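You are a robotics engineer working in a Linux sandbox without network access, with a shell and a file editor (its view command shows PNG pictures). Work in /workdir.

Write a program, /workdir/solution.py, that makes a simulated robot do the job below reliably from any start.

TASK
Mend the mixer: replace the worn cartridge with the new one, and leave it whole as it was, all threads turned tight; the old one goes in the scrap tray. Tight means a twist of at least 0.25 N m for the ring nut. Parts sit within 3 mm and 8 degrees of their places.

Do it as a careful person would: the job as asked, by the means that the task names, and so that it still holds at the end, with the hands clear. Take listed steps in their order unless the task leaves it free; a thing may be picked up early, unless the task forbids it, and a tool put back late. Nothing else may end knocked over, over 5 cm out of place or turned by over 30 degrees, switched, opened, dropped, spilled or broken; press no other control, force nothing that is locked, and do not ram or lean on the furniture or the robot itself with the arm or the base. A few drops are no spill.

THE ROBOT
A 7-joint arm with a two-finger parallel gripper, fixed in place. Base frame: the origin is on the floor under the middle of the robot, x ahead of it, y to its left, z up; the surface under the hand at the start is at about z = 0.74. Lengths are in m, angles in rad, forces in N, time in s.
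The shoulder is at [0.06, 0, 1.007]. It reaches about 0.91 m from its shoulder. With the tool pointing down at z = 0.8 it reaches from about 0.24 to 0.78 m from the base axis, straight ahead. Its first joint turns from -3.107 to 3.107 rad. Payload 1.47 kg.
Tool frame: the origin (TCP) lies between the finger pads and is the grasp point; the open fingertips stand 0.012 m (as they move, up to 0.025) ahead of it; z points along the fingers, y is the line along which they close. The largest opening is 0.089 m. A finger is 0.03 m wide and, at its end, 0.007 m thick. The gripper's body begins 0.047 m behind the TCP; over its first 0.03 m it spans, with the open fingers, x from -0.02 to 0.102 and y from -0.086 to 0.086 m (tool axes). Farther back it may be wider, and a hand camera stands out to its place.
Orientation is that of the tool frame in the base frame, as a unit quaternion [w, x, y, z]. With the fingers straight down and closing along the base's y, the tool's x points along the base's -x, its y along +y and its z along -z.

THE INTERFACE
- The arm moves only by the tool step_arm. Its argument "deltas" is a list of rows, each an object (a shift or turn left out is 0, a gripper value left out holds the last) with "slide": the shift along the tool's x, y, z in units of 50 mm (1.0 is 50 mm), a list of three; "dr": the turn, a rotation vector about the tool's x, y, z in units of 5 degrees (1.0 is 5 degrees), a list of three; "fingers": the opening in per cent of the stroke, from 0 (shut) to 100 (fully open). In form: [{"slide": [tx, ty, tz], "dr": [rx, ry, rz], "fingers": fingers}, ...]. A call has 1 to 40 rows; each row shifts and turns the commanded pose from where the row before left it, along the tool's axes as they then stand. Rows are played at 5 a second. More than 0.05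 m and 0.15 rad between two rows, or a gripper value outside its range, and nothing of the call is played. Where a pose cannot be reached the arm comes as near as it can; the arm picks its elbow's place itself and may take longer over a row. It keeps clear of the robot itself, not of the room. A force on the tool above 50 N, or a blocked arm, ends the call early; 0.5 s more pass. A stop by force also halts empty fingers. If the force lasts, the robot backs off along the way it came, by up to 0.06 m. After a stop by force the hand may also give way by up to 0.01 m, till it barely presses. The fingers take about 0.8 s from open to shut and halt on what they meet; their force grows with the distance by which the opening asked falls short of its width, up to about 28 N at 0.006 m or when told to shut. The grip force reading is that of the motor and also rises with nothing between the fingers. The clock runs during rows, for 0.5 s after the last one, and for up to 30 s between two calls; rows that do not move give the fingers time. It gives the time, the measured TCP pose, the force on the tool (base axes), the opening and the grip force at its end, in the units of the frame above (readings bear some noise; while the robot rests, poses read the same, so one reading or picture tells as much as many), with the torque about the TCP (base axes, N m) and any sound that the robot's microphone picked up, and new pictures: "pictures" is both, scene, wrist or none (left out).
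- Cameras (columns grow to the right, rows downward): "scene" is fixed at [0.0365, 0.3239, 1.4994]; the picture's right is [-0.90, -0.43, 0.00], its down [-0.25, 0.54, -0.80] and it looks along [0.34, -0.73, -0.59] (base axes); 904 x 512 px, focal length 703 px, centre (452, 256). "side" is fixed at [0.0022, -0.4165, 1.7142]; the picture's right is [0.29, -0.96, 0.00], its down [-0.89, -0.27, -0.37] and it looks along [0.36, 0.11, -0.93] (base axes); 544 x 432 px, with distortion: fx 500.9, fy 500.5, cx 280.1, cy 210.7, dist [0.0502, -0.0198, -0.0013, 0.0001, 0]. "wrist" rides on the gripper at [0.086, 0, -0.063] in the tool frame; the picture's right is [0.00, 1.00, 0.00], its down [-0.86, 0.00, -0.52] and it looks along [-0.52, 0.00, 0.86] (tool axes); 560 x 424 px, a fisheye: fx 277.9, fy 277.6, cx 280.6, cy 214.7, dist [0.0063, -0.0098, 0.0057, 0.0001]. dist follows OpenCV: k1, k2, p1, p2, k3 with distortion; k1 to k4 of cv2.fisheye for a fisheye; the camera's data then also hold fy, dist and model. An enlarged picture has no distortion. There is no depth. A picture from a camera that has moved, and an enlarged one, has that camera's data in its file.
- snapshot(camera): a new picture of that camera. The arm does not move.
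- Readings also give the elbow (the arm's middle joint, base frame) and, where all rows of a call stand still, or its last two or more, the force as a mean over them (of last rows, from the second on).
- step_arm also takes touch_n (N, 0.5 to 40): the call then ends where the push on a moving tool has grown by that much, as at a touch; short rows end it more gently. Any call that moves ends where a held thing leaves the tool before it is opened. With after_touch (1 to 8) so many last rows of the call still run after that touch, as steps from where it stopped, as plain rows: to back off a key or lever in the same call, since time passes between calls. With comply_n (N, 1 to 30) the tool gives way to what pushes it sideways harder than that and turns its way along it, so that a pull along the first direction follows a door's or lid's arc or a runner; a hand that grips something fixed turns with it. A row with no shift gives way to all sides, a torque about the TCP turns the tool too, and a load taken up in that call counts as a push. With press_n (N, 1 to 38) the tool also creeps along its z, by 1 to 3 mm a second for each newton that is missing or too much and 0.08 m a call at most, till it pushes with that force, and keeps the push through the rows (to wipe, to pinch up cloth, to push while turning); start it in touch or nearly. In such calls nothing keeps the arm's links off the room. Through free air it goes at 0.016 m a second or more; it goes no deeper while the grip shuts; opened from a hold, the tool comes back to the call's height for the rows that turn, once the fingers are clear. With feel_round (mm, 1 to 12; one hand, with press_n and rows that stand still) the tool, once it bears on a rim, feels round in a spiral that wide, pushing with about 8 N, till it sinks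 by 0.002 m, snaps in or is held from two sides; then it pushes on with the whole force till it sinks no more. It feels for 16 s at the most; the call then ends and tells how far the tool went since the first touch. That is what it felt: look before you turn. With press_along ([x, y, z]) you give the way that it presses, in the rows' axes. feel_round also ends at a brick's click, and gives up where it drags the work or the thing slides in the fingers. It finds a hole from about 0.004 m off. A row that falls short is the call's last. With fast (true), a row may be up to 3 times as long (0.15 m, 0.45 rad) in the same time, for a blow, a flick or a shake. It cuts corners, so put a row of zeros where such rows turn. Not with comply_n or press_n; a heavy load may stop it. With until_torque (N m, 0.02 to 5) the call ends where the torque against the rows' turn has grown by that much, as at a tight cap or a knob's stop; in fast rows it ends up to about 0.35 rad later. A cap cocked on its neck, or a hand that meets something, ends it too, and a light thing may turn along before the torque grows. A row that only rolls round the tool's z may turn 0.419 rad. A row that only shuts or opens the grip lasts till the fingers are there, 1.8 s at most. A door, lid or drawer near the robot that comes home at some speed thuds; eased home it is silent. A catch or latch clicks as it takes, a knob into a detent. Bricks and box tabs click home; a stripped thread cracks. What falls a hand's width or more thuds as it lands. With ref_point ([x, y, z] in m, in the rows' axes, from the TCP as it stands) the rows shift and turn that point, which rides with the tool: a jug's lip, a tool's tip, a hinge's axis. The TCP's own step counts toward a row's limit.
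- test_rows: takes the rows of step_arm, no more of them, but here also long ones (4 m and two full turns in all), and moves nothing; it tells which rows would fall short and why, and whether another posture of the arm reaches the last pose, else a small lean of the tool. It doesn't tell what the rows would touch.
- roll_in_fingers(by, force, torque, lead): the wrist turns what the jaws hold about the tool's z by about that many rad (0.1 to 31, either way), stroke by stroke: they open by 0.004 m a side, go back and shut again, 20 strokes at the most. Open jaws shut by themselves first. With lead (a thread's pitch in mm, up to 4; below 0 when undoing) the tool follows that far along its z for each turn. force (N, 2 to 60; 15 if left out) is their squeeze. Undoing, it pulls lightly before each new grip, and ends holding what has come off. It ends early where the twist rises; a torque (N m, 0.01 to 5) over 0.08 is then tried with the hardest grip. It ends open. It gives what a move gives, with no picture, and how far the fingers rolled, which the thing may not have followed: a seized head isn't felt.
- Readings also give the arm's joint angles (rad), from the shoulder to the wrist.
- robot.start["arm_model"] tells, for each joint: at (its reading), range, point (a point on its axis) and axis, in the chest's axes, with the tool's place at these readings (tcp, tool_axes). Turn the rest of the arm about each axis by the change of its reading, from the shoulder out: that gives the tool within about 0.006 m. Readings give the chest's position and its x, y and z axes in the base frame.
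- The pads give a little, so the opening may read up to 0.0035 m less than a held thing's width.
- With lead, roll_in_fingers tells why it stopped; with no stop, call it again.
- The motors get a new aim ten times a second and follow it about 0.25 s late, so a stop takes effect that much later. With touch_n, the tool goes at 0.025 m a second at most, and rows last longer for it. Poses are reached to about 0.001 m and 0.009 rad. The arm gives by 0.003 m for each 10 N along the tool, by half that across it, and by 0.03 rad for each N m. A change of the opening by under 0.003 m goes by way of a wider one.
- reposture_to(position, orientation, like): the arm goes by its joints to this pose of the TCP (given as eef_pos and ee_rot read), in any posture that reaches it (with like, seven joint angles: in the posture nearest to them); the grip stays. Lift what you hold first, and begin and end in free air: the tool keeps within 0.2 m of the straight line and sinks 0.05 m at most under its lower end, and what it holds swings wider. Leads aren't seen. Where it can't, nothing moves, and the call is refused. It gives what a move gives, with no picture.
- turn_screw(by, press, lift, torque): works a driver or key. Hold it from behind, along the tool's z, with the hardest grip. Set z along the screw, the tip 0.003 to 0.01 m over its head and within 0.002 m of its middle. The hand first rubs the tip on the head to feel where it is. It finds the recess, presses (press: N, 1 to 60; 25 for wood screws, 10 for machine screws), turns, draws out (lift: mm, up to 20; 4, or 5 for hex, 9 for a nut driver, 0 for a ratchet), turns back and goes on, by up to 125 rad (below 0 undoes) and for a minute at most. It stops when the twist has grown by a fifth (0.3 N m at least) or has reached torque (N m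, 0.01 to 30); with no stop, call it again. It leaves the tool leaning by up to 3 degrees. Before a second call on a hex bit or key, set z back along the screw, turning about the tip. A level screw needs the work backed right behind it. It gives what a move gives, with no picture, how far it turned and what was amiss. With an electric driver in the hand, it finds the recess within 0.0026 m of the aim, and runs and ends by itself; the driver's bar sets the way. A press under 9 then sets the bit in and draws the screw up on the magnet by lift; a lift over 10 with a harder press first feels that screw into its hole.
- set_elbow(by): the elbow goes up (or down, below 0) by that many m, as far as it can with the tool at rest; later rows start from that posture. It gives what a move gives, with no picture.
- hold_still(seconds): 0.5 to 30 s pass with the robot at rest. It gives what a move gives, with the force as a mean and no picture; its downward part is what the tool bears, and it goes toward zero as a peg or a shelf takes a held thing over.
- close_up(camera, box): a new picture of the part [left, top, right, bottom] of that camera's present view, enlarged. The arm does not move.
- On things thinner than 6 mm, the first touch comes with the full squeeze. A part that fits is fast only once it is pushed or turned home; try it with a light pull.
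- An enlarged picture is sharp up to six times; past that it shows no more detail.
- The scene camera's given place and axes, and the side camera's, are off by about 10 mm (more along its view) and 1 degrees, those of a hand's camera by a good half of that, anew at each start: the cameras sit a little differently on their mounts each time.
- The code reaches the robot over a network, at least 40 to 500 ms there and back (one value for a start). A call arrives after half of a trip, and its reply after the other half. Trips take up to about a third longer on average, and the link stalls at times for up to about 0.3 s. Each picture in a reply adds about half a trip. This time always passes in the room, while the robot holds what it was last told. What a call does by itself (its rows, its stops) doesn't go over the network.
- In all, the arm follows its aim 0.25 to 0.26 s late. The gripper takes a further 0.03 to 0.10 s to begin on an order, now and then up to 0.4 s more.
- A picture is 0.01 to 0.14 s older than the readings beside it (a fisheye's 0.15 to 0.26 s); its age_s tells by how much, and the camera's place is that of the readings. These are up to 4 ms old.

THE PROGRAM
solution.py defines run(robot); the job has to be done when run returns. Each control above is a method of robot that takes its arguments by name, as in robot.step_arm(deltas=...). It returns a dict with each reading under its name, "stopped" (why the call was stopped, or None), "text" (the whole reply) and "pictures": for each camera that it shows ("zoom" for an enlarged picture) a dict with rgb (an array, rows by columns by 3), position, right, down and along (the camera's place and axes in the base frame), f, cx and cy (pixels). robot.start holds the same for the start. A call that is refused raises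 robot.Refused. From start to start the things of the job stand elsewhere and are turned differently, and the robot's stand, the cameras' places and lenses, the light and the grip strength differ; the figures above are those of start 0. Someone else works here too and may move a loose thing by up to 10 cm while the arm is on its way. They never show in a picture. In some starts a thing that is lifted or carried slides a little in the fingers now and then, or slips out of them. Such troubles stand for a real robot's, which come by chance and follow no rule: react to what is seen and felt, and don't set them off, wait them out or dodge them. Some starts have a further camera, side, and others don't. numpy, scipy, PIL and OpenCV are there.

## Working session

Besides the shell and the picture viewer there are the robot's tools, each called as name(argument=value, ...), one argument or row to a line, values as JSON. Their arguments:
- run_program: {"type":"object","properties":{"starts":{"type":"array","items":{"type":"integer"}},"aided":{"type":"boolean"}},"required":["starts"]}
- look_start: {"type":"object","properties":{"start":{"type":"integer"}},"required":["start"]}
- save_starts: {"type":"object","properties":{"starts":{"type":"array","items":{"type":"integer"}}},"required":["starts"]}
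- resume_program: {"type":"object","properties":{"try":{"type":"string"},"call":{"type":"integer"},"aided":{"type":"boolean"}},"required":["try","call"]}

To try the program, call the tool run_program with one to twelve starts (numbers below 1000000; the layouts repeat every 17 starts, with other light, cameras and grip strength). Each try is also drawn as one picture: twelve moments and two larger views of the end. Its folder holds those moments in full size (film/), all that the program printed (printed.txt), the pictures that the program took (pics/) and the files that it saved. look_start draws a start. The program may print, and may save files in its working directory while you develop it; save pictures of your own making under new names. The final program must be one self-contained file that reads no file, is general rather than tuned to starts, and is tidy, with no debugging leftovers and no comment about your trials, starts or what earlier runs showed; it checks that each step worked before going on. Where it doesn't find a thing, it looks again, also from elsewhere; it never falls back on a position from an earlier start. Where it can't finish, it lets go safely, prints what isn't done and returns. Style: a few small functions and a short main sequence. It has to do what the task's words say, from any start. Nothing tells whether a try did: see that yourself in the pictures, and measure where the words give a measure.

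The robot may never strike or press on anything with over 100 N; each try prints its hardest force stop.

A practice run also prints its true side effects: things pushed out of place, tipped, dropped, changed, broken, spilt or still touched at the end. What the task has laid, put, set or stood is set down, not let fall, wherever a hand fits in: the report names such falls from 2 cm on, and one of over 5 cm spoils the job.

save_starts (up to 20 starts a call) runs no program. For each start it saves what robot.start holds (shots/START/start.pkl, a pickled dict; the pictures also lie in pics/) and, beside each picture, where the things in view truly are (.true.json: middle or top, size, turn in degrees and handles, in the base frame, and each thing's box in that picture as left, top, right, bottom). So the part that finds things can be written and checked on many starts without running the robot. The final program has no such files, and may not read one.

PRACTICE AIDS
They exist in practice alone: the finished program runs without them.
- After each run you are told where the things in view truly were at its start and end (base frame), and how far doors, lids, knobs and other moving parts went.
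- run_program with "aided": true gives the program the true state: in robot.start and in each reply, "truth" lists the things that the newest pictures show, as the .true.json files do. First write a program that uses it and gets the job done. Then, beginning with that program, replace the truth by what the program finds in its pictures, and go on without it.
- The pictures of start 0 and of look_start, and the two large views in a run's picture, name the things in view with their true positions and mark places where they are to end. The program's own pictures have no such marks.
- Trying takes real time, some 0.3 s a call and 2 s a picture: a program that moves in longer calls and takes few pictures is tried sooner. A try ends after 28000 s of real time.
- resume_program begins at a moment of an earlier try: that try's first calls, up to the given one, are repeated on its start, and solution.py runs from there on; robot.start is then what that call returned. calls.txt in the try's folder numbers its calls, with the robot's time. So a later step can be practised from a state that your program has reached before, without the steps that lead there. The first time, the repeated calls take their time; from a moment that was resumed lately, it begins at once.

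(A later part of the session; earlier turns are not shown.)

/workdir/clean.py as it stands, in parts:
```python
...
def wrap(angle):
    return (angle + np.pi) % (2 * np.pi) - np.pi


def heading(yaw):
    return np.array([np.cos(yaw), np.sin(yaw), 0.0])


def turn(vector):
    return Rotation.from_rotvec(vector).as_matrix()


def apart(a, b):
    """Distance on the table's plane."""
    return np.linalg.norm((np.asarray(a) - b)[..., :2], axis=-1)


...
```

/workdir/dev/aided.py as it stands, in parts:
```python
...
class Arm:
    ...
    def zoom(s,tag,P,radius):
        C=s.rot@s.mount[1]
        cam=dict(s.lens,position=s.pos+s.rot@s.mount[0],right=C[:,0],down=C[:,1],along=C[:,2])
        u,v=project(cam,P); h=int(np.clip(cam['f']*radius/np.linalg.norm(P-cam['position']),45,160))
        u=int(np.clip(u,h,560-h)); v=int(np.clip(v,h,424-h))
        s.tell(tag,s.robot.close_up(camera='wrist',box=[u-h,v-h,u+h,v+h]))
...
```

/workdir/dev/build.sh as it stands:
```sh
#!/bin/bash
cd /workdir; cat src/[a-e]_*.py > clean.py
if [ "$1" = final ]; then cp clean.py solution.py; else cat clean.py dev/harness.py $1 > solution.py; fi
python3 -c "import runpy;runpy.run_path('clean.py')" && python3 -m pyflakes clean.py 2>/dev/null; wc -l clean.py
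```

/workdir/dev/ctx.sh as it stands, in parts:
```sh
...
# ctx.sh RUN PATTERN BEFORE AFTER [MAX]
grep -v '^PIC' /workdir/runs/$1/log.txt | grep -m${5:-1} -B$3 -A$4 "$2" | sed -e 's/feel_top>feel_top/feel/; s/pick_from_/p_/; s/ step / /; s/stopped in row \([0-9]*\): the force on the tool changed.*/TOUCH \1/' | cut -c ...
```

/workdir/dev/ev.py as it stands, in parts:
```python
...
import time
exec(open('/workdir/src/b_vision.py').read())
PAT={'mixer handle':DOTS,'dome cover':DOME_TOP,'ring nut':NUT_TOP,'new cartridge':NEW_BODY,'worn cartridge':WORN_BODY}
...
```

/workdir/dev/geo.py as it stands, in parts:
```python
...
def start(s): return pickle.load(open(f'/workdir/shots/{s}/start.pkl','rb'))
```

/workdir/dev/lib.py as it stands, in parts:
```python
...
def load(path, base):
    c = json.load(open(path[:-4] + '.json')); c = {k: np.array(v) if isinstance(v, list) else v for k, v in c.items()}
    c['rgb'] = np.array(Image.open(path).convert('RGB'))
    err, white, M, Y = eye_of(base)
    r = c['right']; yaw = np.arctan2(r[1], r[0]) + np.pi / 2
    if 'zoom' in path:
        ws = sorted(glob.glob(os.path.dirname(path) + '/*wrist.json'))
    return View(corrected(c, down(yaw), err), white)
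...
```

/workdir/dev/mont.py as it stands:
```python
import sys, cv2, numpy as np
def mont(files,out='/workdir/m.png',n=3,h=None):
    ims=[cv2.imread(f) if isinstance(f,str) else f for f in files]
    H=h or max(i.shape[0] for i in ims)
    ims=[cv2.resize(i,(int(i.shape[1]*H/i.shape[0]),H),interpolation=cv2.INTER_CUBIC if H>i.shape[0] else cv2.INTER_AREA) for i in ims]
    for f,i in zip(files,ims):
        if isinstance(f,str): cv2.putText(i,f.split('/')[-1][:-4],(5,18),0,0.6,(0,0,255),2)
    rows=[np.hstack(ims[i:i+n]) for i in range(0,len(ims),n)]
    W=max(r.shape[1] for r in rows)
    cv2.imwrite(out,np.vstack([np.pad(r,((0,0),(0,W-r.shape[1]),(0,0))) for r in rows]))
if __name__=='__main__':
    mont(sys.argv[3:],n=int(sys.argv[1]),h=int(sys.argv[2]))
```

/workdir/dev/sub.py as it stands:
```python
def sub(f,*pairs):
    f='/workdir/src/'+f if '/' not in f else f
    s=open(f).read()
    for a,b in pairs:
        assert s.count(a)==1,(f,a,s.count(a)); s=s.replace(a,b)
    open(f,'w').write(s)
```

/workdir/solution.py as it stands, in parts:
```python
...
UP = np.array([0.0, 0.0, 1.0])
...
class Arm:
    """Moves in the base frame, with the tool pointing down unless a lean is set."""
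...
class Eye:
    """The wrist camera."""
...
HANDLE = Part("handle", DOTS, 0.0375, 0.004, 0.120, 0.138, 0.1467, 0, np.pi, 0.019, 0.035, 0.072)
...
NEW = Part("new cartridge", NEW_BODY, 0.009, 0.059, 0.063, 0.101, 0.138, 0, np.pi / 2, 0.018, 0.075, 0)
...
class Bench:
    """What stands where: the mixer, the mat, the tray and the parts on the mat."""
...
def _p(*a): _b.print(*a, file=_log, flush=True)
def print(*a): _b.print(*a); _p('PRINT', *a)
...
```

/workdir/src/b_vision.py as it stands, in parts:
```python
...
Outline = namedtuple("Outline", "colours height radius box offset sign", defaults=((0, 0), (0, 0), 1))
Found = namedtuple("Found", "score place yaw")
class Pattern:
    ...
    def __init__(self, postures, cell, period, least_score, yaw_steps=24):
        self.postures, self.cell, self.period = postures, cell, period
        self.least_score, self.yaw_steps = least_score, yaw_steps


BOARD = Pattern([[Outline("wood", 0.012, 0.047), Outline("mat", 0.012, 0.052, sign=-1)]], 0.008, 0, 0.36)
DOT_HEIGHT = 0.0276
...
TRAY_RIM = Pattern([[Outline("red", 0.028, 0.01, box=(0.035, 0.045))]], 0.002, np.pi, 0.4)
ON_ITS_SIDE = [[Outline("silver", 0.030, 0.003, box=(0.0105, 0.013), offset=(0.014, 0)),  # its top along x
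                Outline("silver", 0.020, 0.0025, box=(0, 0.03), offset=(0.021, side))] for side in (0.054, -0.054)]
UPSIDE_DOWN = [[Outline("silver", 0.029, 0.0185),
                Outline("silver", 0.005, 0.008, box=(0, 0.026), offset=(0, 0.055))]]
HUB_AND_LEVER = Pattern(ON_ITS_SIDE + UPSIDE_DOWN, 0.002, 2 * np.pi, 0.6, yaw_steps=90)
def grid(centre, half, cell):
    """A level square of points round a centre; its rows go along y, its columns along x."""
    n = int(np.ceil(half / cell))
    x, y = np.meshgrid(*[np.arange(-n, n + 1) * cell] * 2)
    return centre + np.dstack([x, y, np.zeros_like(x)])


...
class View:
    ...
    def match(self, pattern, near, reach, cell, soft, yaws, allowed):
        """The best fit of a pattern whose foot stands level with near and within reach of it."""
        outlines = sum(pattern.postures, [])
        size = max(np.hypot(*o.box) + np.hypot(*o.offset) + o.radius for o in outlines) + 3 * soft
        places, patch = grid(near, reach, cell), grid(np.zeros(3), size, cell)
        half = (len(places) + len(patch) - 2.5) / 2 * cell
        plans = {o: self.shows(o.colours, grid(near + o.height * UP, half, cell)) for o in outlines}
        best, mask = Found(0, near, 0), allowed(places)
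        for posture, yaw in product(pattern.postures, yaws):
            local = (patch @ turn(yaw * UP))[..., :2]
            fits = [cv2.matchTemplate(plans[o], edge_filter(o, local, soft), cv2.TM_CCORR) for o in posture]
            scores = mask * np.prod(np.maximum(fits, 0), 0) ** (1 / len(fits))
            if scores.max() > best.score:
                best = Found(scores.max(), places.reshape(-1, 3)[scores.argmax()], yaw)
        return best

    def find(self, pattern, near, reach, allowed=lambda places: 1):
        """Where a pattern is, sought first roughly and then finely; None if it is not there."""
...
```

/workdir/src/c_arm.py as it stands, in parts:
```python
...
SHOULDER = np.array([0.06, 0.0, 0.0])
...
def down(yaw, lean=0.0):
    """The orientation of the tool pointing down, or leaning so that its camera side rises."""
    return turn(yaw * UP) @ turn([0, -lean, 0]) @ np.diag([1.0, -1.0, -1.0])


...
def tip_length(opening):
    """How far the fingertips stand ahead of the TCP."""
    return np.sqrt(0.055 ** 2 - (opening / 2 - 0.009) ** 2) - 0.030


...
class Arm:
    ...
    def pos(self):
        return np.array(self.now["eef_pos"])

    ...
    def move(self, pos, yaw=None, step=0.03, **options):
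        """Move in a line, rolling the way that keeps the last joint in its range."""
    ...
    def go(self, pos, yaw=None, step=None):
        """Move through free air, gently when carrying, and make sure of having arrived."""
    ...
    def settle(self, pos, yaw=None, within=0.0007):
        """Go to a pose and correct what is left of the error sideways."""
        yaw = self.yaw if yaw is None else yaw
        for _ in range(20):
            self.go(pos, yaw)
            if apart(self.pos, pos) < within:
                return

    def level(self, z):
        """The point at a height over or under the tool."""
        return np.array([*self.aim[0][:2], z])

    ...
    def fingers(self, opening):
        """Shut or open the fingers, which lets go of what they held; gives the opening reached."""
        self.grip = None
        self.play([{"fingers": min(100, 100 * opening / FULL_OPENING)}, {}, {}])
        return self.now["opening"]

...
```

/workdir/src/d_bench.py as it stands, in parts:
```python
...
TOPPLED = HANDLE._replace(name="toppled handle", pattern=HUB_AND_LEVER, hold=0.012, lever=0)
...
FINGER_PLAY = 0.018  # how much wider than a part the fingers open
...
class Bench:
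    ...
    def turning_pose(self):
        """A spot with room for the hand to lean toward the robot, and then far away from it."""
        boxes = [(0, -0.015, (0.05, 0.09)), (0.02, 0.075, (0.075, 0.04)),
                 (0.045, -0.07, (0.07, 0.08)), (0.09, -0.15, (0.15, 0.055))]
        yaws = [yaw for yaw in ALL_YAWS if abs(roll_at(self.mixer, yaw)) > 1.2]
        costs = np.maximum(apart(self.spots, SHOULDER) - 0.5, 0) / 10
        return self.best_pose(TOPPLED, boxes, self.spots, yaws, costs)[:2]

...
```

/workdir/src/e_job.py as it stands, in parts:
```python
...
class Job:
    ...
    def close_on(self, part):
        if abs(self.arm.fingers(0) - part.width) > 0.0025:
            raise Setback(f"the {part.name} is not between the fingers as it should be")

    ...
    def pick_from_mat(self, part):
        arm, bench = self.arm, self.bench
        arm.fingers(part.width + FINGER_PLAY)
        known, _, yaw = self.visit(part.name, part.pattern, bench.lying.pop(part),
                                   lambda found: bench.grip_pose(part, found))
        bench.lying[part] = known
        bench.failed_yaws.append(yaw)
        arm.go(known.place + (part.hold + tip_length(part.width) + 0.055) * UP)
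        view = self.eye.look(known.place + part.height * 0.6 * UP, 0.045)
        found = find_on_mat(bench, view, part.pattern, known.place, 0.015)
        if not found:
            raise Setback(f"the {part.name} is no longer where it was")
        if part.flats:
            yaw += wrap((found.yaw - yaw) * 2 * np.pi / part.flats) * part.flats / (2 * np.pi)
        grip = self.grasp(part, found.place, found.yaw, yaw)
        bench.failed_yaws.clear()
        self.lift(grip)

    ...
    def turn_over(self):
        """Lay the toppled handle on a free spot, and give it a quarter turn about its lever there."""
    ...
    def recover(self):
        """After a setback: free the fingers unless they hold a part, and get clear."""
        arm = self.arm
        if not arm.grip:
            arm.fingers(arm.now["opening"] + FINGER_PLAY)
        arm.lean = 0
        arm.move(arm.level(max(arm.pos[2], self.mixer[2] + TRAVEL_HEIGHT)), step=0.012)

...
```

View /workdir/m.png

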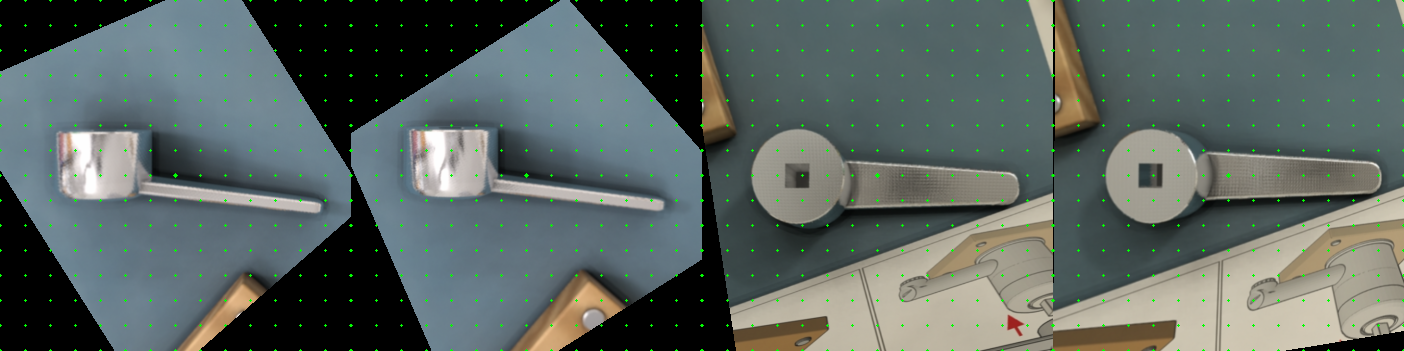

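```bash
cd /workdir && ls runs/046_start2/pics | grep png | tr '\n' ' ' | cut -c300-900; echo; sed -n '84,90p;120,126p' runs/046_start2/calls.txt | tr '\n' ';'; grep -B3 -A2 "DROPPED" runs/046_start[257]/log.txt | grep -v PIC | cut -c1-120
```

```text
05_wrist.png 111_wrist.png 117_wrist.png 122_wrist.png 128_wrist.png 134_wrist.png 140_wrist.png 145_zoom.png 149_zoom.png 168_wrist.png 173_wrist.png 177_wrist.png 182_wrist.png 186_wrist.png 191_wrist.png 197_wrist.png 202_wrist.png 208_wrist.png 213_wrist.png 219_wrist.png 224_zoom.png 227_zoom.png 246_wrist.png 250_wrist.png 255_wrist.png 259_wrist.png 263_wrist.png 268_wrist.png 274_wrist.png 279_wrist.png 284_wrist.png 290_wrist.png 296_wrist.png 300_zoom.png 304_zoom.png 

84 142.8 s step_arm;85 143.7 s step_arm;86 143.8 s snapshot;87 146.1 s step_arm;88 148.4 s step_arm;89 149.6 s step_arm;90 150.5 s step_arm;120 196.7 s step_arm;121 196.8 s close_up;122 205.7 s step_arm;123 206.6 s step_arm;124 206.7 s close_up;125 209.4 s step_arm;126 212.3 s step_arm;runs/046_start2/log.txt-  #57 step  t109 [0.3947, -0.1065, 0.8526] y-89.8 F [0.5, -0.1, -0.2] T 0.02 o 0.0457 j -0.182 0
runs/046_start2/log.txt-  #58 step  t110 [0.396, -0.1053, 0.9706] y-89.9 F [0.1, -0.2, -0.3] T -0.01 o 0.0457 j 0.051 1.
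runs/046_start2/log.txt:PRINT DROPPED ([0.374, -0.134, 0.753], -55.0, 175)
runs/046_start2/log.txt-PRINT Setback: dropped by the harness
runs/046_start2/log.txt-  #60 step recover t112 [0.3961, -0.105, 0.9708] y-89.8 F [0.9, -0.5, 0.3] T -0.01 o 0.0638 j 0.
--
runs/046_start5/log.txt-  #61 step  t126 [0.1954, 0.4267, 0.8462] y22.7 F [-0.5, -0.7, 0.2] T 0.01 o 0.0446 j -0.084 1.0
runs/046_start5/log.txt-  #62 step  t128 [0.1957, 0.4262, 0.9698] y22.7 F [-0.5, -1.2, 0.0] T -0.01 o 0.0446 j -0.082 0.
runs/046_start5/log.txt:PRINT DROPPED ([0.255, 0.442, 0.754], 50.0, 90)
runs/046_start5/log.txt-PRINT Setback: dropped by the harness
runs/046_start5/log.txt-  #64 step recover t130 [0.1964, 0.4269, 0.9695] y22.6 F [0.1, -0.9, 0.7] T 0.03 o 0.0629 j -0.0
--
runs/046_start7/log.txt-  #59 step  t113 [0.3154, -0.2453, 0.8646] y-44.9 F [0.4, 0.0, -0.3] T 0.0 o 0.0446 j -0.419 -0.
runs/046_start7/log.txt-  #60 step  t114 [0.3143, -0.2453, 0.9687] y-45.2 F [0.1, -0.3, 0.1] T 0.0 o 0.0446 j -0.18 0.08
runs/046_start7/log.txt:PRINT DROPPED ([0.384, -0.227, 0.754], -18.0, 90)
runs/046_start7/log.txt-PRINT Setback: dropped by the harness
runs/046_start7/log.txt-  #62 step recover t116 [0.3144, -0.2449, 0.9694] y-45.2 F [0.1, 0.8, -0.6] T 0.0 o 0.0628 j -0.
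```

```bash
cd /workdir && fs=""; for s in 2 5 7; do fs="$fs $(ls runs/046_start$s/pics/*zoom.png | tail -1)"; done; python3 dev/mont.py 3 320 $fs
```

```text
(no output)
```

View /workdir/m.png

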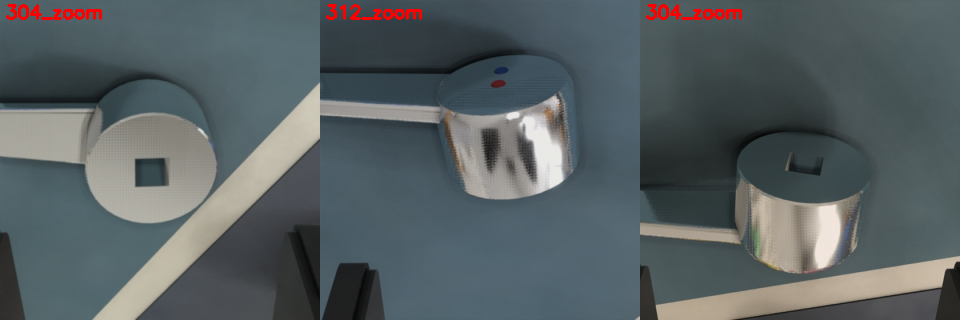

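```bash
cd /workdir && cat > /tmp/e7.py <<'E'
exec(open('/workdir/dev/sub.py').read())
sub('b_vision.py',
('''        self.least_score, self.yaw_steps = least_score, yaw_steps
''','''        self.least_score, self.yaw_steps = least_score, yaw_steps
        self.outlines = sum(postures, [])
        self.size = max(np.hypot(*np.add(o.box, np.abs(o.offset))) + o.radius for o in self.outlines)
'''),
('''        outlines = sum(pattern.postures, [])
        size = max(np.hypot(*o.box) + np.hypot(*o.offset) + o.radius for o in outlines) + 3 * soft
''',''),
('grid(np.zeros(3), size, cell)','grid(np.zeros(3), pattern.size + 3 * soft, cell)'),
('for o in outlines}','for o in pattern.outlines}'))
sub('e_job.py',('part.height * 0.6 * UP, 0.045)','part.height * 0.6 * UP, max(0.045, part.pattern.size))'))
E
python3 /tmp/e7.py
cat > dev/resume.py <<'E'
"""resume.py 'RUN[,RUN..]' BODY.py : builds solution.py that restores the bench of the run whose mixer is nearest and runs BODY"""
import sys, json, subprocess, base64, zlib
data = []
for run in sys.argv[1].split(','):
    eye = [l for l in open(f'/workdir/runs/{run}/log.txt') if l.startswith('EYE')][-1][4:].strip()
    data.append((eye, base64.b64encode(zlib.compress(open(f'/workdir/runs/{run}/bench.pkl', 'rb').read())).decode()))
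open('/tmp/x_res.py', 'w').write(f'''
_DATA = {data!r}
def _job(robot, k=0):
    import pickle, base64, zlib
    robot.start['pictures'] = robot.snapshot(camera='wrist')['pictures']
    arm = Arm(robot); eye = Eye(arm); e = _json.loads(_DATA[k][0]); eye.error, eye.white = np.array(e[0]), np.array(e[1])
    d = pickle.loads(zlib.decompress(base64.b64decode(_DATA[k][1]))); b = Bench.__new__(Bench); vars(b).update(d)
    b.tray = b.tray and Found(*b.tray); b.lying = {{p: f and Found(*f) for p in (NEW,) for f in [d['lying'].get(p.name)]}}
    _p('EYE', _DATA[k][0])
    return Job(arm, eye, b)
''' + open(sys.argv[2]).read())
subprocess.run(['/workdir/dev/build.sh', '/tmp/x_res.py'])
E
cat > dev/x_right.py <<'E'
_turn_over = Job.turn_over
def _tilt(job):
    job.arm.robot.snapshot(camera='wrist'); t = _truth['mixer handle']; return t['centre'], t['yaw'], t['tilt']
def _dturn(self):
    _turn_over(self); print('TURNED', _tilt(self))
Job.turn_over = _dturn
def _run(robot):
    job = _job(robot); job.bench.lying[HANDLE] = None
    job.recover(); job.turn_over()
E
python3 dev/resume.py 046_start5 dev/x_right.py; for s in 2 5 7; do n=$(grep -A3 DROPPED runs/046_start$s/log.txt | grep -o "#[0-9]*" | head -1); echo $s $n; done; sed -n '60,66p' runs/046_start5/calls.txt
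```

```text
1037 clean.py
2 #60
5 #64
7 #62
60 124.2 s step_arm
61 125.9 s step_arm
62 127.7 s step_arm
63 128.1 s snapshot
64 130.1 s step_arm
65 131.1 s step_arm
66 132.8 s step_arm
```

resume_program(
  try="046_start5",
  call=64,
  aided=true,
)

```text
start 5: the program ran to its end; ended at 246 s after 43 calls; force stops 0; side effects: none; picture: runs/047_start5/film.png
truly, at the start (base frame, m): new cartridge middle [0.424, 0.354, 0.777], turned 7.0 degrees; dome cover middle [0.315, 0.535, 0.843], turned 0.0 degrees; mixer handle middle [0.351, 0.535, 0.878], turned 0.0 degrees; scrap top [0.443, 0.515, 0.744], turned 69.0 degrees; carrier handle middle [0.077, 0.365, 0.828], turned 0.0 degrees; pink hood middle [0.055, 0.455, 0.763], turned 0.0 degrees; scrap tray middle [0.443, 0.515, 0.754], turned 69.0 degrees; yellow hood middle [0.055, 0.535, 0.763], turned 0.0 degrees
truly, at the end (base frame, m): new cartridge middle [0.424, 0.354, 0.777], turned 7.0 degrees; dome cover middle [0.315, 0.535, 0.843], turned 0.0 degrees; mixer handle middle [0.243, 0.341, 0.754], turned -67.0 degrees; worn cartridge middle [0.315, 0.535, 0.84], turned 0.0 degrees; scrap top [0.443, 0.515, 0.744], turned 69.0 degrees; carrier handle middle [0.077, 0.365, 0.828], turned 0.0 degrees; scrap tray middle [0.443, 0.515, 0.754], turned 69.0 degrees; pink hood middle [0.055, 0.455, 0.763], turned 0.0 degrees; yellow hood middle [0.055, 0.535, 0.763], turned 0.0 degrees; vent insert middle [0.007, 0.365, 0.749], turned 0.0 degrees; green hood middle [0.055, 0.62, 0.763], turned 0.0 degrees; tap leaflet middle [0.313, 0.76, 0.873], turned -6.0 degrees; green collar middle [-0.06, 0.46, 0.749], turned 0.0 degrees
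TURNED ([0.243, 0.341, 0.754], -67.0, 90)
```

```bash
cd /workdir && grep -v "^PIC" runs/047_start5/log.txt | tail -28 | sed 's/turn_over>*//; s/stopped in/STOP/' | cut -c1-200
```

```text
  #17 step pick_from_mat>grasp t176 [0.2158, 0.4346, 0.7964] y-53.4 F [0.5, 0.6, 0.3] T 0.01 o 0.0561 j 1.52 0.265 -0.293 2.269 0.14 0.623 2.054  
  #18 step pick_from_mat>grasp touch_n t178 [0.217, 0.4349, 0.7748] y-53.4 F [-0.1, -0.5, 0.0] T 0.03 o 0.0561 j 1.503 0.319 -0.274 2.271 0.169 0.569 2.03  
  #19 step pick_from_mat>grasp t180 [0.216, 0.4349, 0.7753] y-53.7 F [-0.6, -1.0, 1.6] T 0.01 o 0.0387 j 1.511 0.319 -0.279 2.269 0.159 0.572 2.049  
  #20 step pick_from_mat>lift t181 [0.2159, 0.4346, 0.7869] y-53.7 F [-0.5, -0.6, -0.5] T 0.0 o 0.0377 j 1.515 0.29 -0.286 2.267 0.145 0.606 2.058  
  #21 step pick_from_mat>lift t185 [0.217, 0.4342, 0.9599] y-53.6 F [-0.2, 0.1, -1.1] T -0.01 o 0.0377 j 1.506 -0.017 -0.281 2.08 -0.003 1.079 2.162  
POSE toppled handle 1341 [-0.06 -0.14] yaw -157 room -0.009
  #22 step travel t193 [0.3137, 0.5359, 0.9602] y-53.6 F [-0.5, 0.3, -0.4] T -0.02 o 0.0377 j 1.405 0.447 -0.353 1.494 0.161 1.23 1.965  
  #23 step travel t201 [0.315, 0.5352, 0.9599] y-157.6 F [0.2, -0.1, -1.0] T -0.01 o 0.0374 j 0.895 0.44 0.291 1.496 -0.129 1.225 -2.327  
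  #24 step travel t204 [0.2542, 0.3947, 0.9603] y-157.7 F [0.1, -0.7, -1.3] T -0.04 o 0.0374 j 0.796 -0.094 0.309 2.161 0.033 1.072 -2.443  
  #25 step set_down t208 [0.255, 0.3955, 0.7957] y-157.7 F [0.5, -1.2, -0.2] T 0.03 o 0.0374 j 0.799 0.211 0.309 2.349 -0.112 0.595 -2.337  
  #26 step set_down touch_n t211 [0.2562, 0.3965, 0.7758] y-157.5 F [-1.0, 0.5, 0.2] T -0.01 o 0.0375 j 0.81 0.269 0.295 2.344 -0.159 0.55 -2.306  STOP row 14: the force on the tool changed by as much
  #27 step set_down press_n t213 [0.2565, 0.3964, 0.7758] y-157.5 F [0.3, 0.4, 3.8] T -0.03 o 0.0375 j 0.806 0.269 0.297 2.346 -0.155 0.548 -2.307  
  #28 step set_down>let_go t215 [0.2562, 0.3956, 0.7744] y-157.5 F [-0.9, -0.5, 0.0] T 0.0 o 0.0555 j 0.803 0.269 0.298 2.353 -0.152 0.534 -2.313  
  #29 step set_down>let_go t217 [0.2559, 0.3955, 0.817] y-157.5 F [-0.4, 0.0, 0.6] T -0.03 o 0.0555 j 0.775 0.157 0.335 2.34 -0.084 0.651 -2.361  
  #30 step travel t219 [0.2556, 0.3956, 0.9615] y-157.5 F [0.2, -0.2, 0.2] T 0.04 o 0.0555 j 0.75 -0.094 0.351 2.155 0.037 1.072 -2.452  
  #31 step travel t220 [0.2559, 0.3945, 0.9603] y-157.5 F [-0.2, -0.8, 0.5] T -0.01 o 0.0555 j 0.749 -0.094 0.351 2.161 0.038 1.068 -2.454  
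  #32 step  t222 [0.2434, 0.3915, 0.8199] y-157.6 F [-0.7, -0.2, -0.9] T 0.02 o 0.0555 j 0.654 0.044 0.532 2.557 -1.185 0.415 -1.272  
  #33 step  t223 [0.2432, 0.3901, 0.8197] y-157.6 F [-0.4, 0.5, 0.1] T 0.0 o 0.0555 j 0.654 0.042 0.532 2.56 -1.182 0.414 -1.276  
  #34 step  t224 [0.2444, 0.3903, 0.8187] y-157.6 F [0.0, 0.3, 0.6] T 0.0 o 0.0555 j 0.653 0.047 0.529 2.557 -1.19 0.414 -1.272  
  #35 step  touch_n t226 [0.2429, 0.3908, 0.779] y-157.7 F [0.3, 0.3, -0.3] T 0.02 o 0.0555 j 0.681 0.199 0.501 2.513 -1.47 0.449 -1.012  
  #36 step  t228 [0.2428, 0.3909, 0.7794] y-157.6 F [0.2, 0.1, 1.3] T 0.02 o 0.0385 j 0.681 0.197 0.501 2.513 -1.464 0.45 -1.018  
  #37 step  t230 [0.2448, 0.3906, 0.7986] y-157.7 F [0.5, -0.3, -1.8] T 0.01 o 0.0381 j 0.663 0.124 0.515 2.536 -1.351 0.426 -1.126  
  #38 step  t234 [0.2437, 0.3906, 0.7848] y-157.6 F [0.1, -0.8, -1.2] T 0.02 o 0.0381 j 0.375 0.819 0.675 1.705 -0.019 1.431 -2.477  
  #39 step  touch_n t238 [0.2549, 0.3948, 0.7695] y-157.6 F [-0.3, 0.1, -2.2] T 0.0 o 0.0381 j 0.393 0.871 0.654 1.653 -0.044 1.433 -2.482  
  #40 step  t240 [0.2549, 0.3948, 0.7696] y-157.6 F [0.3, 0.2, -0.7] T -0.02 o 0.0555 j 0.391 0.871 0.654 1.653 -0.044 1.433 -2.482  
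  #41 step  t243 [0.2871, 0.408, 0.7719] y-157.5 F [-0.2, -0.3, -0.1] T 0.02 o 0.0555 j 0.424 0.949 0.632 1.478 -0.07 1.529 -2.491  
  #42 step  t245 [0.2866, 0.4091, 0.9583] y-157.6 F [1.2, -0.8, -0.2] T 0.03 o 0.0555 j 0.243 0.009 0.824 2.059 -0.007 1.079 -2.463  
PRINT TURNED ([0.243, 0.341, 0.754], -67.0, 90)
```

View /workdir/runs/047_start5/film.png

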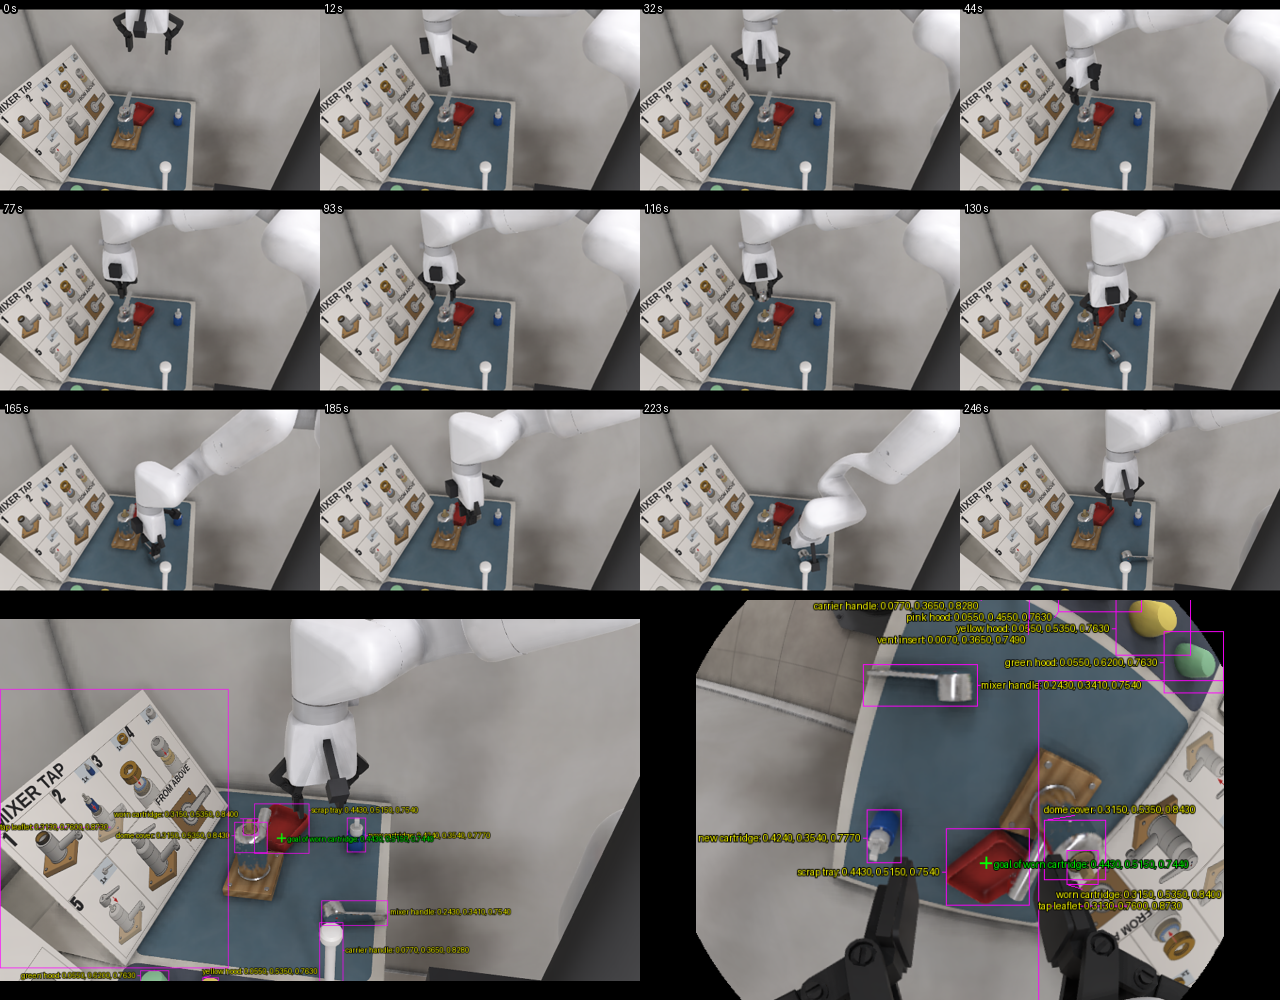

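```bash
cd /workdir && cat > dev/x_right2.py <<'E'
def _run(robot):
    job = _job(robot); arm = job.arm
    place, yaw = job.mixer + np.array([-0.06, -0.14, 0]), np.radians(-157.5)
    def st(tag):
        p = robot.close_up(camera='wrist', box=[130, 60, 430, 360])['pictures']['zoom']; cv2.imwrite(f'h_{tag}.png', p['rgb'][..., ::-1])
        t = _truth['mixer handle']; print(tag, ((np.array(t['centre']) - place) @ turn(yaw * UP)).round(3), t['yaw'], t['tilt'], ((arm.pos - place) @ turn(yaw * UP)).round(4), arm.now.get('heard'))
    st('a')
    arm.lean = -0.52
    grip = place + 0.0185 * UP - tip_length(TOPPLED.width) * down(yaw, arm.lean)[:, 2]
    arm.settle(grip + 0.04 * UP)
    arm.move(grip, step=0.004, touch_n=7)
    job.close_on(TOPPLED); st('b')
    arm.go(grip + 0.02 * UP, step=0.004)
    arm.lean = 0.8
    arm.go(grip + 0.005 * UP, step=0.004)
    arm.move(place + 0.03 * UP, step=0.001, touch_n=4); st('c')
    arm.fingers(TOPPLED.width + 0.004); st('d')
    arm.fingers(TOPPLED.width + FINGER_PLAY); st('e')
    arm.go(arm.pos - 0.035 * heading(yaw) + 0.003 * UP, step=0.004); st('f')
E
python3 dev/resume.py 046_start5 dev/x_right2.py; sed -n '93,96p' runs/047_start5/calls.txt
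```

```text
1037 clean.py
93 216.6 s step_arm
94 218.6 s step_arm
95 219.7 s step_arm
96 221.6 s step_arm
```

resume_program(
  try="047_start5",
  call=95,
  aided=true,
)

```text
start 5: the program ran to its end; ended at 247 s after 17 calls; force stops 0; side effects: none; picture: runs/048_start5/film.png
truly, at the start (base frame, m): new cartridge middle [0.424, 0.354, 0.777], turned 7.0 degrees; dome cover middle [0.315, 0.535, 0.843], turned 0.0 degrees; mixer handle middle [0.351, 0.535, 0.878], turned 0.0 degrees; scrap top [0.443, 0.515, 0.744], turned 69.0 degrees; carrier handle middle [0.077, 0.365, 0.828], turned 0.0 degrees; pink hood middle [0.055, 0.455, 0.763], turned 0.0 degrees; scrap tray middle [0.443, 0.515, 0.754], turned 69.0 degrees; yellow hood middle [0.055, 0.535, 0.763], turned 0.0 degrees
truly, at the end (base frame, m): new cartridge middle [0.424, 0.354, 0.777], turned 7.0 degrees; dome cover middle [0.315, 0.535, 0.843], turned 0.0 degrees; mixer handle middle [0.203, 0.341, 0.754], turned -86.0 degrees; worn cartridge middle [0.315, 0.535, 0.84], turned 0.0 degrees; scrap top [0.443, 0.515, 0.744], turned 69.0 degrees; scrap tray middle [0.443, 0.515, 0.754], turned 69.0 degrees; carrier handle middle [0.077, 0.365, 0.828], turned 0.0 degrees; pink hood middle [0.055, 0.455, 0.763], turned 0.0 degrees; yellow hood middle [0.055, 0.535, 0.763], turned 0.0 degrees; vent insert middle [0.007, 0.365, 0.749], turned 0.0 degrees; green hood middle [0.055, 0.62, 0.763], turned 0.0 degrees; tap leaflet middle [0.313, 0.76, 0.873], turned -6.0 degrees; vent insert middle [-0.059, 0.365, 0.749], turned 0.0 degrees; green collar middle [-0.06, 0.46, 0.749], turned 0.0 degrees; vent insert middle [-0.125, 0.365, 0.749], turned 0.0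 degrees; pink collar middle [-0.145, 0.46, 0.749], turned 0.0 degrees
a [0.023 0.036 0.014] -61.0 90 [-0.0003  0.0011  0.2204] None
b [0.023 0.036 0.014] -61.0 90 [ 0.0108 -0.0002  0.0387] None
c [0.069 0.03  0.014] -86.0 90 [-0.0009  0.0003  0.0296] None
d [0.069 0.03  0.014] -86.0 90 [-0.0008  0.0002  0.0299] None
e [0.069 0.03  0.014] -86.0 90 [-0.0008  0.0002  0.0299] None
f [0.069 0.03  0.014] -86.0 90 [-0.0355 -0.0004  0.0329] None
```

```bash
cd /workdir && python3 dev/mont.py 4 320 runs/048_start5/h_[abcf].png; grep -v "^PIC" runs/048_start5/log.txt | sed 's/stopped in/STOP/' | cut -c1-170 | head -20; ls runs/047_start5/film
```

```text
EYE [[0.004959825112603623, -0.008624746472658613, 0.0037651857422482237, -0.009426936988767943, -0.012294451367731059, 0.002224726865234428], [180.85447038922993, 180.96
PRINT a [0.023 0.036 0.014] -61.0 90 [-0.0003  0.0011  0.2204] None
  #3 step  t223 [0.2423, 0.3915, 0.8199] y-157.7 F [-0.6, 0.5, -0.2] T 0.04 o 0.0554 j 0.532 -1.279  
  #4 step  t224 [0.2433, 0.3907, 0.8189] y-157.7 F [-0.5, 0.6, 0.8] T 0.02 o 0.0554 j 0.527 -1.265  
  #5 step  touch_n t226 [0.245, 0.3914, 0.7784] y-157.7 F [0.1, 0.5, -0.2] T -0.04 o 0.0554 j 0.496 -1.014  
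  #6 step  t228 [0.245, 0.3913, 0.7786] y-157.7 F [0.8, 0.5, 0.1] T 0.0 o 0.038 j 0.496 -1.016  
PRINT b [0.023 0.036 0.014] -61.0 90 [ 0.0108 -0.0002  0.0387] None
  #8 step  t231 [0.2438, 0.3905, 0.7991] y-157.8 F [-0.2, 0.3, -0.1] T -0.01 o 0.0376 j 0.513 -1.126  
  #9 step  t234 [0.2446, 0.3904, 0.7854] y-157.5 F [0.5, -0.1, 0.1] T 0.0 o 0.0 j 0.675 -2.478  STOP row 10: the held thing left the tool; the commanded pose is
  #10 step  touch_n t239 [0.256, 0.3954, 0.7695] y-157.6 F [-0.3, 0.4, 0.0] T 0.02 o 0.0 j 0.649 -2.482  
PRINT c [0.069 0.03  0.014] -86.0 90 [-0.0009  0.0003  0.0296] None
  #12 step  t241 [0.2559, 0.3954, 0.7698] y-157.6 F [-0.3, -0.7, 1.0] T -0.03 o 0.0416 j 0.649 -2.482  
PRINT d [0.069 0.03  0.014] -86.0 90 [-0.0008  0.0002  0.0299] None
  #14 step  t244 [0.2559, 0.3954, 0.7698] y-157.6 F [0.0, 0.0, -0.6] T 0.0 o 0.0556 j 0.649 -2.482  
PRINT e [0.069 0.03  0.014] -86.0 90 [-0.0008  0.0002  0.0299] None
  #16 step  t247 [0.2877, 0.4092, 0.7728] y-157.5 F [0.9, 1.1, -0.7] T 0.0 o 0.0556 j 0.628 -2.494  
PRINT f [0.069 0.03  0.014] -86.0 90 [-0.0355 -0.0004  0.0329] None
00_0s.png
01_12s.png
02_32s.png
03_44s.png
04_77s.png
05_93s.png
06_116s.png
07_130s.png
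08_165s.png
09_185s.png
10_223s.png
11_246s.png
```

View /workdir/m.png

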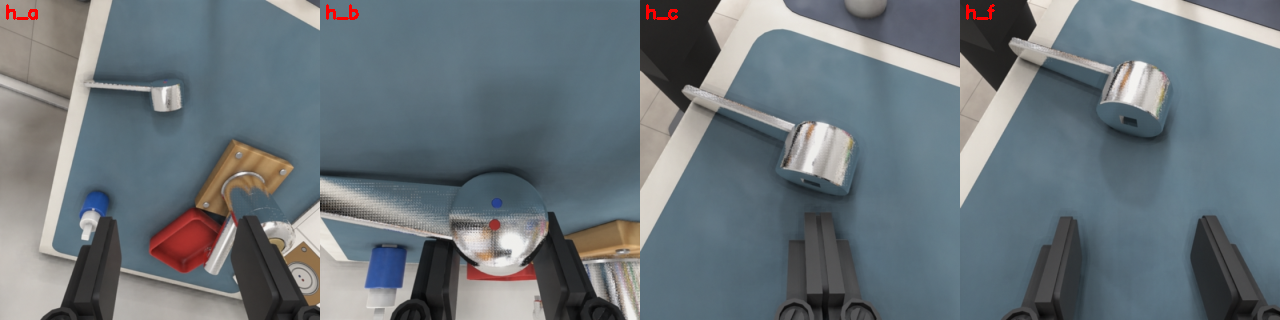

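```bash
cd /workdir && python3 - <<'E'
exec(open('/workdir/dev/sub.py').read())
sub('/workdir/dev/x_right2.py',("grip = place + 0.0185 * UP","grip = place + 0.005 * heading(yaw) + 0.0165 * UP"),
('''    arm.lean = 0.8
    arm.go(grip + 0.005 * UP, step=0.004)
''','''    for arm.lean in (-0.52, 0, 0.4, 0.8):
        arm.go(grip + 0.012 * UP, step=0.004); st('l%.1f' % arm.lean)
'''))
E
python3 dev/resume.py 046_start5 dev/x_right2.py
```

```text
1037 clean.py
```

resume_program(
  try="047_start5",
  call=95,
  aided=true,
)

```text
start 5: the program ran to its end; ended at 253 s after 24 calls; force stops 0; side effects: none; picture: runs/049_start5/film.png
truly, at the start (base frame, m): new cartridge middle [0.424, 0.354, 0.777], turned 7.0 degrees; dome cover middle [0.315, 0.535, 0.843], turned 0.0 degrees; mixer handle middle [0.351, 0.535, 0.878], turned 0.0 degrees; scrap top [0.443, 0.515, 0.744], turned 69.0 degrees; carrier handle middle [0.077, 0.365, 0.828], turned 0.0 degrees; pink hood middle [0.055, 0.455, 0.763], turned 0.0 degrees; scrap tray middle [0.443, 0.515, 0.754], turned 69.0 degrees; yellow hood middle [0.055, 0.535, 0.763], turned 0.0 degrees
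truly, at the end (base frame, m): new cartridge middle [0.424, 0.354, 0.777], turned 7.0 degrees; dome cover middle [0.315, 0.535, 0.843], turned 0.0 degrees; mixer handle middle [0.253, 0.351, 0.758], turned -89.0 degrees; worn cartridge middle [0.315, 0.535, 0.84], turned 0.0 degrees; scrap top [0.443, 0.515, 0.744], turned 69.0 degrees; scrap tray middle [0.443, 0.515, 0.754], turned 69.0 degrees; carrier handle middle [0.077, 0.365, 0.828], turned 0.0 degrees; pink hood middle [0.055, 0.455, 0.763], turned 0.0 degrees; yellow hood middle [0.055, 0.535, 0.763], turned 0.0 degrees; vent insert middle [0.007, 0.365, 0.749], turned 0.0 degrees; green hood middle [0.055, 0.62, 0.763], turned 0.0 degrees; tap leaflet middle [0.313, 0.76, 0.873], turned -6.0 degrees; vent insert middle [-0.059, 0.365, 0.749], turned 0.0 degrees; green collar middle [-0.06, 0.46, 0.749], turned 0.0 degrees; vent insert middle [-0.125, 0.365, 0.749], turned 0.0 degrees; pink collar middle [-0.145, 0.46, 0.749], turned 0.0 degrees
a [0.023 0.036 0.014] -61.0 90 [-0.0003  0.0011  0.2204] None
b [0.027 0.036 0.014] -65.0 91 [ 0.0167 -0.0006  0.037 ] None
l-0.5 [0.028 0.036 0.025] -65.0 91 [0.0174 0.0002 0.0484] None
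l0.0 [0.038 0.036 0.034] -70.0 61 [0.0173 0.0002 0.0494] None
l0.4 [0.042 0.036 0.044] -72.0 38 [ 0.0182 -0.0003  0.0496] None
l0.8 [0.042 0.036 0.054] -74.0 15 [ 0.0172 -0.0002  0.0498] None
c [0.025 0.036 0.032] -74.0 15 [-0.0006  0.      0.0281] None
d [0.028 0.038 0.021] -75.0 36 [-0.0003  0.      0.0281] None
e [0.029 0.043 0.014] -73.0 47 [-0.0004 -0.0001  0.0281] None
f [0.019 0.04  0.018] -89.0 0 [-0.0352 -0.0002  0.0308] None
```

```bash
cd /workdir && cat > dev/x_right2.py <<'E'
def _run(robot):
    job = _job(robot); arm = job.arm
    place, yaw = job.mixer + np.array([-0.06, -0.14, 0]), np.radians(-157.5)
    out = []
    def st(tag):
        robot.snapshot(camera='wrist')
        t = _truth['mixer handle']; out.append(f"{tag}:{t['tilt']}@{t['centre'][2] - 0.74:.3f}/{arm.pos[2] - place[2]:.3f}")
    arm.lean = PRE
    grip = place + DX * heading(yaw) + H * UP - tip_length(TOPPLED.width) * down(yaw, arm.lean)[:, 2]
    arm.settle(grip + 0.04 * UP)
    arm.move(grip, step=0.004, touch_n=7)
    job.close_on(TOPPLED); st('b')
    arm.go(grip + 0.012 * UP, step=0.004)
    arm.lean = LEAN
    arm.go(grip + 0.012 * UP, step=0.004)
    arm.move(arm.level(place[2] + 0.02), step=0.001, touch_n=3); st('c')
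    arm.fingers(TOPPLED.width + 0.004); st('d')
    arm.fingers(TOPPLED.width + FINGER_PLAY); st('e')
    for k in range(3):
        arm.go(arm.pos - 0.012 * heading(yaw) + 0.001 * UP, step=0.004); st('f')
    print(*out)
PRE, LEAN, DX, H = -0.52, 1.0, 0.005, 0.0165
E
python3 dev/resume.py 046_start5 dev/x_right2.py
```

```text
1037 clean.py
```

resume_program(
  try="047_start5",
  call=95,
  aided=true,
)

```text
start 5: the program ran to its end; ended at 251 s after 20 calls; force stops 0; side effects: none; picture: runs/050_start5/film.png
truly, at the start (base frame, m): new cartridge middle [0.424, 0.354, 0.777], turned 7.0 degrees; dome cover middle [0.315, 0.535, 0.843], turned 0.0 degrees; mixer handle middle [0.351, 0.535, 0.878], turned 0.0 degrees; scrap top [0.443, 0.515, 0.744], turned 69.0 degrees; carrier handle middle [0.077, 0.365, 0.828], turned 0.0 degrees; pink hood middle [0.055, 0.455, 0.763], turned 0.0 degrees; scrap tray middle [0.443, 0.515, 0.754], turned 69.0 degrees; yellow hood middle [0.055, 0.535, 0.763], turned 0.0 degrees
truly, at the end (base frame, m): new cartridge middle [0.424, 0.354, 0.777], turned 7.0 degrees; dome cover middle [0.315, 0.535, 0.843], turned 0.0 degrees; mixer handle middle [0.237, 0.344, 0.758], turned -84.0 degrees; worn cartridge middle [0.315, 0.535, 0.84], turned 0.0 degrees; scrap top [0.443, 0.515, 0.744], turned 69.0 degrees; scrap tray middle [0.443, 0.515, 0.754], turned 69.0 degrees; carrier handle middle [0.077, 0.365, 0.828], turned 0.0 degrees; pink hood middle [0.055, 0.455, 0.763], turned 0.0 degrees; yellow hood middle [0.055, 0.535, 0.763], turned 0.0 degrees; vent insert middle [0.007, 0.365, 0.749], turned 0.0 degrees; green hood middle [0.055, 0.62, 0.763], turned 0.0 degrees; vent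 insert middle [-0.059, 0.365, 0.749], turned 0.0 degrees; green collar middle [-0.06, 0.46, 0.749], turned 0.0 degrees; tap leaflet middle [0.313, 0.76, 0.873], turned -6.0 degrees; vent insert middle [-0.125, 0.365, 0.749], turned 0.0 degrees; pink collar middle [-0.145, 0.46, 0.749], turned 0.0 degrees
b:90@0.014/0.037 c:4@0.035/0.026 d:34@0.025/0.026 e:32@0.024/0.026 f:19@0.025/0.027 f:0@0.018/0.028 f:0@0.018/0.029
```

```bash
cd /workdir && cat > /tmp/e8.py <<'E'
exec(open('/workdir/dev/sub.py').read())
sub('b_vision.py',
('''ON_ITS_SIDE = [[Outline("silver", 0.030, 0.003, box=(0.0105, 0.013), offset=(0.014, 0)),  # its top along x
                Outline("silver", 0.020, 0.0025, box=(0, 0.03), offset=(0.021, side))] for side in (0.054, -0.054)]
''','''ON_ITS_SIDE = [[Outline("silver", 0.036, 0.003, box=(0.0105, 0.013), offset=(0.014, 0)),  # its top along x
                Outline("silver", 0.023, 0.0025, box=(0, 0.016), offset=(0.021, side * 0.038)),
                Outline("silver", 0.016, 0.0025, box=(0, 0.016), offset=(0.021, side * 0.070))]
               for side in (1, -1)]
'''))
sub('d_bench.py',('''        boxes = [(0, -0.015, (0.05, 0.09)), (0.02, 0.075, (0.075, 0.04)),
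                 (0.045, -0.07, (0.07, 0.08)), (0.09, -0.15, (0.15, 0.055))]
''','''        boxes = [(0, -0.015, (0.05, 0.09)), (0.02, 0.075, (0.075, 0.04)),
                 (0.04, -0.08, (0.08, 0.075)), (0.09, -0.15, (0.15, 0.055))]
'''))
sub('e_job.py',('arm.lean = 0.8','arm.lean = 0.93'),('0.035 * heading(yaw) + 0.003','0.028 * heading(yaw) + 0.002'),
('grip = place + 0.0185 * UP -','grip = place + 0.0165 * UP - 0.003 * heading(yaw) -'),
('''        arm.go(grip + 0.02 * UP, step=0.004)
''','''        arm.go(grip + 0.012 * UP, step=0.004)
'''),('arm.go(grip + 0.005 * UP, step=0.004)','arm.go(grip + 0.012 * UP, step=0.004)'),
('arm.move(place + 0.03 * UP, step=0.001, touch_n=4)','arm.move(arm.level(place[2] + 0.02), step=0.001, touch_n=3)'))
E
python3 /tmp/e8.py; dev/build.sh final; cat > /tmp/t4.py <<'E'
exec(open('/workdir/dev/lib.py').read())
import pickle
for run,base,c,y,sg in (('047_start5','046_start5',[0.255,0.442],50,-1),('046_start7','046_start7',[0.384,-0.227],-18,-1),('046_start2','046_start2',[0.374,-0.134],-55,0)):
    y=np.radians(y); hub=np.array([*c,0.74])-0.036*heading(y)
    ps=sorted(glob.glob(f'runs/{run}/pics/*zoom.png'))
    for p in ps[:2] if '047' in run else ps[-2:-1]:
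        f=load(p,base).find(HUB_AND_LEVER,hub,0.03)
        ty=y+np.pi/2*np.sign(wrap(f.yaw-y))
        print(p[5:],'%.2f'%f.score,((f.place-hub)@turn(ty*UP)*1000+[18.5*abs(sg),0,0])[:2].round(1),'%.0f'%np.degrees(wrap(f.yaw-ty)))
for f in sorted(glob.glob('runs/*/bench.pkl')):
    d=pickle.load(open(f,'rb')); b=Bench.__new__(Bench); vars(b).update(d); b.tray=b.tray and Found(*b.tray); n=d['lying'].get(NEW.name)
    out=[]
    for lying in ({NEW:n and Found(*n)},{}):
        b.lying=lying
        o=Bench.best_pose
        def spy(self,*a):
            r=o(self,*a); out.append('%s yaw %.0f room %.3f reach %.2f'%(((r[0]-b.mixer)@turn(b.yaw*UP))[:2].round(2),np.degrees(wrap(r[1]-b.yaw)),r[2],apart(r[0],SHOULDER))); return r
        Bench.best_pose=spy; b.turning_pose(); Bench.best_pose=o
    print(f[9:-10],*out,sep=' | ')
E
python3 /tmp/t4.py
```

```text
1039 clean.py
047_start5/pics/097_zoom.png 0.85 [-1.1  2.8] -8
047_start5/pics/101_zoom.png 0.77 [-2.2  3.2] -9
046_start7/pics/301_zoom.png 0.81 [ 1.2 -3.5] 8
046_start2/pics/300_zoom.png 0.77 [ 0.7 -0.8] 1
start212 | [-0.02 -0.16] yaw -180 room -0.023 reach 0.50 | [ 0.   -0.13] yaw -45 room -0.023 reach 0.54
start237 | [-0.13 -0.09] yaw -113 room -0.019 reach 0.44 | [-0.13 -0.09] yaw -113 room -0.019 reach 0.44
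start238 | [-0.07 -0.13] yaw -157 room -0.018 reach 0.31 | [-0.06 -0.13] yaw -180 room -0.010 reach 0.32
start239 | [-0.11 -0.1 ] yaw -90 room -0.010 reach 0.48 | [-0.11 -0.1 ] yaw -90 room -0.010 reach 0.48
start240 | [-0.09 -0.1 ] yaw -90 room -0.020 reach 0.33 | [-0.09 -0.1 ] yaw -90 room -0.020 reach 0.33
start241 | [ 0.13 -0.13] yaw -22 room -0.018 reach 0.63 | [ 0.13 -0.13] yaw -22 room -0.018 reach 0.63
start242 | [ 0.08 -0.14] yaw -23 room -0.004 reach 0.52 | [ 0.08 -0.14] yaw -23 room -0.004 reach 0.52
start243 | [-0.06 -0.14] yaw -157 room -0.009 reach 0.44 | [-0.06 -0.14] yaw -157 room -0.009 reach 0.44
start244 | [-0.13  0.03] yaw 113 room -0.020 reach 0.50 | [-0.02 -0.14] yaw -180 room -0.010 reach 0.46
start245 | [-0.06 -0.13] yaw -180 room -0.010 reach 0.39 | [-0.06 -0.13] yaw -180 room -0.010 reach 0.39
start247 | [-0.13 -0.1 ] yaw -90 room -0.020 reach 0.40 | [-0.13 -0.1 ] yaw -90 room -0.020 reach 0.40
start248 | [-0.06 -0.15] yaw -179 room -0.019 reach 0.45 | [ 0.08 -0.14] yaw -22 room -0.004 reach 0.56
start11 | [-0.07 -0.16] yaw 180 room -0.018 reach 0.45 | [-0.14  0.02] yaw 112 room -0.018 reach 0.51
start3 | [ 0.13 -0.12] yaw -22 room -0.022 reach 0.64 | [ 0.13 -0.12] yaw -22 room -0.022 reach 0.64
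start2 | [-0.09 -0.11] yaw -68 room -0.018 reach 0.32 | [-0.09 -0.11] yaw -68 room -0.018 reach 0.32
start5 | [-0.06 -0.14] yaw -157 room -0.009 reach 0.44 | [-0.06 -0.14] yaw -157 room -0.009 reach 0.44
start7 | [-0.06 -0.15] yaw -179 room -0.000 reach 0.38 | [-0.06 -0.15] yaw -179 room -0.000 reach 0.38
```

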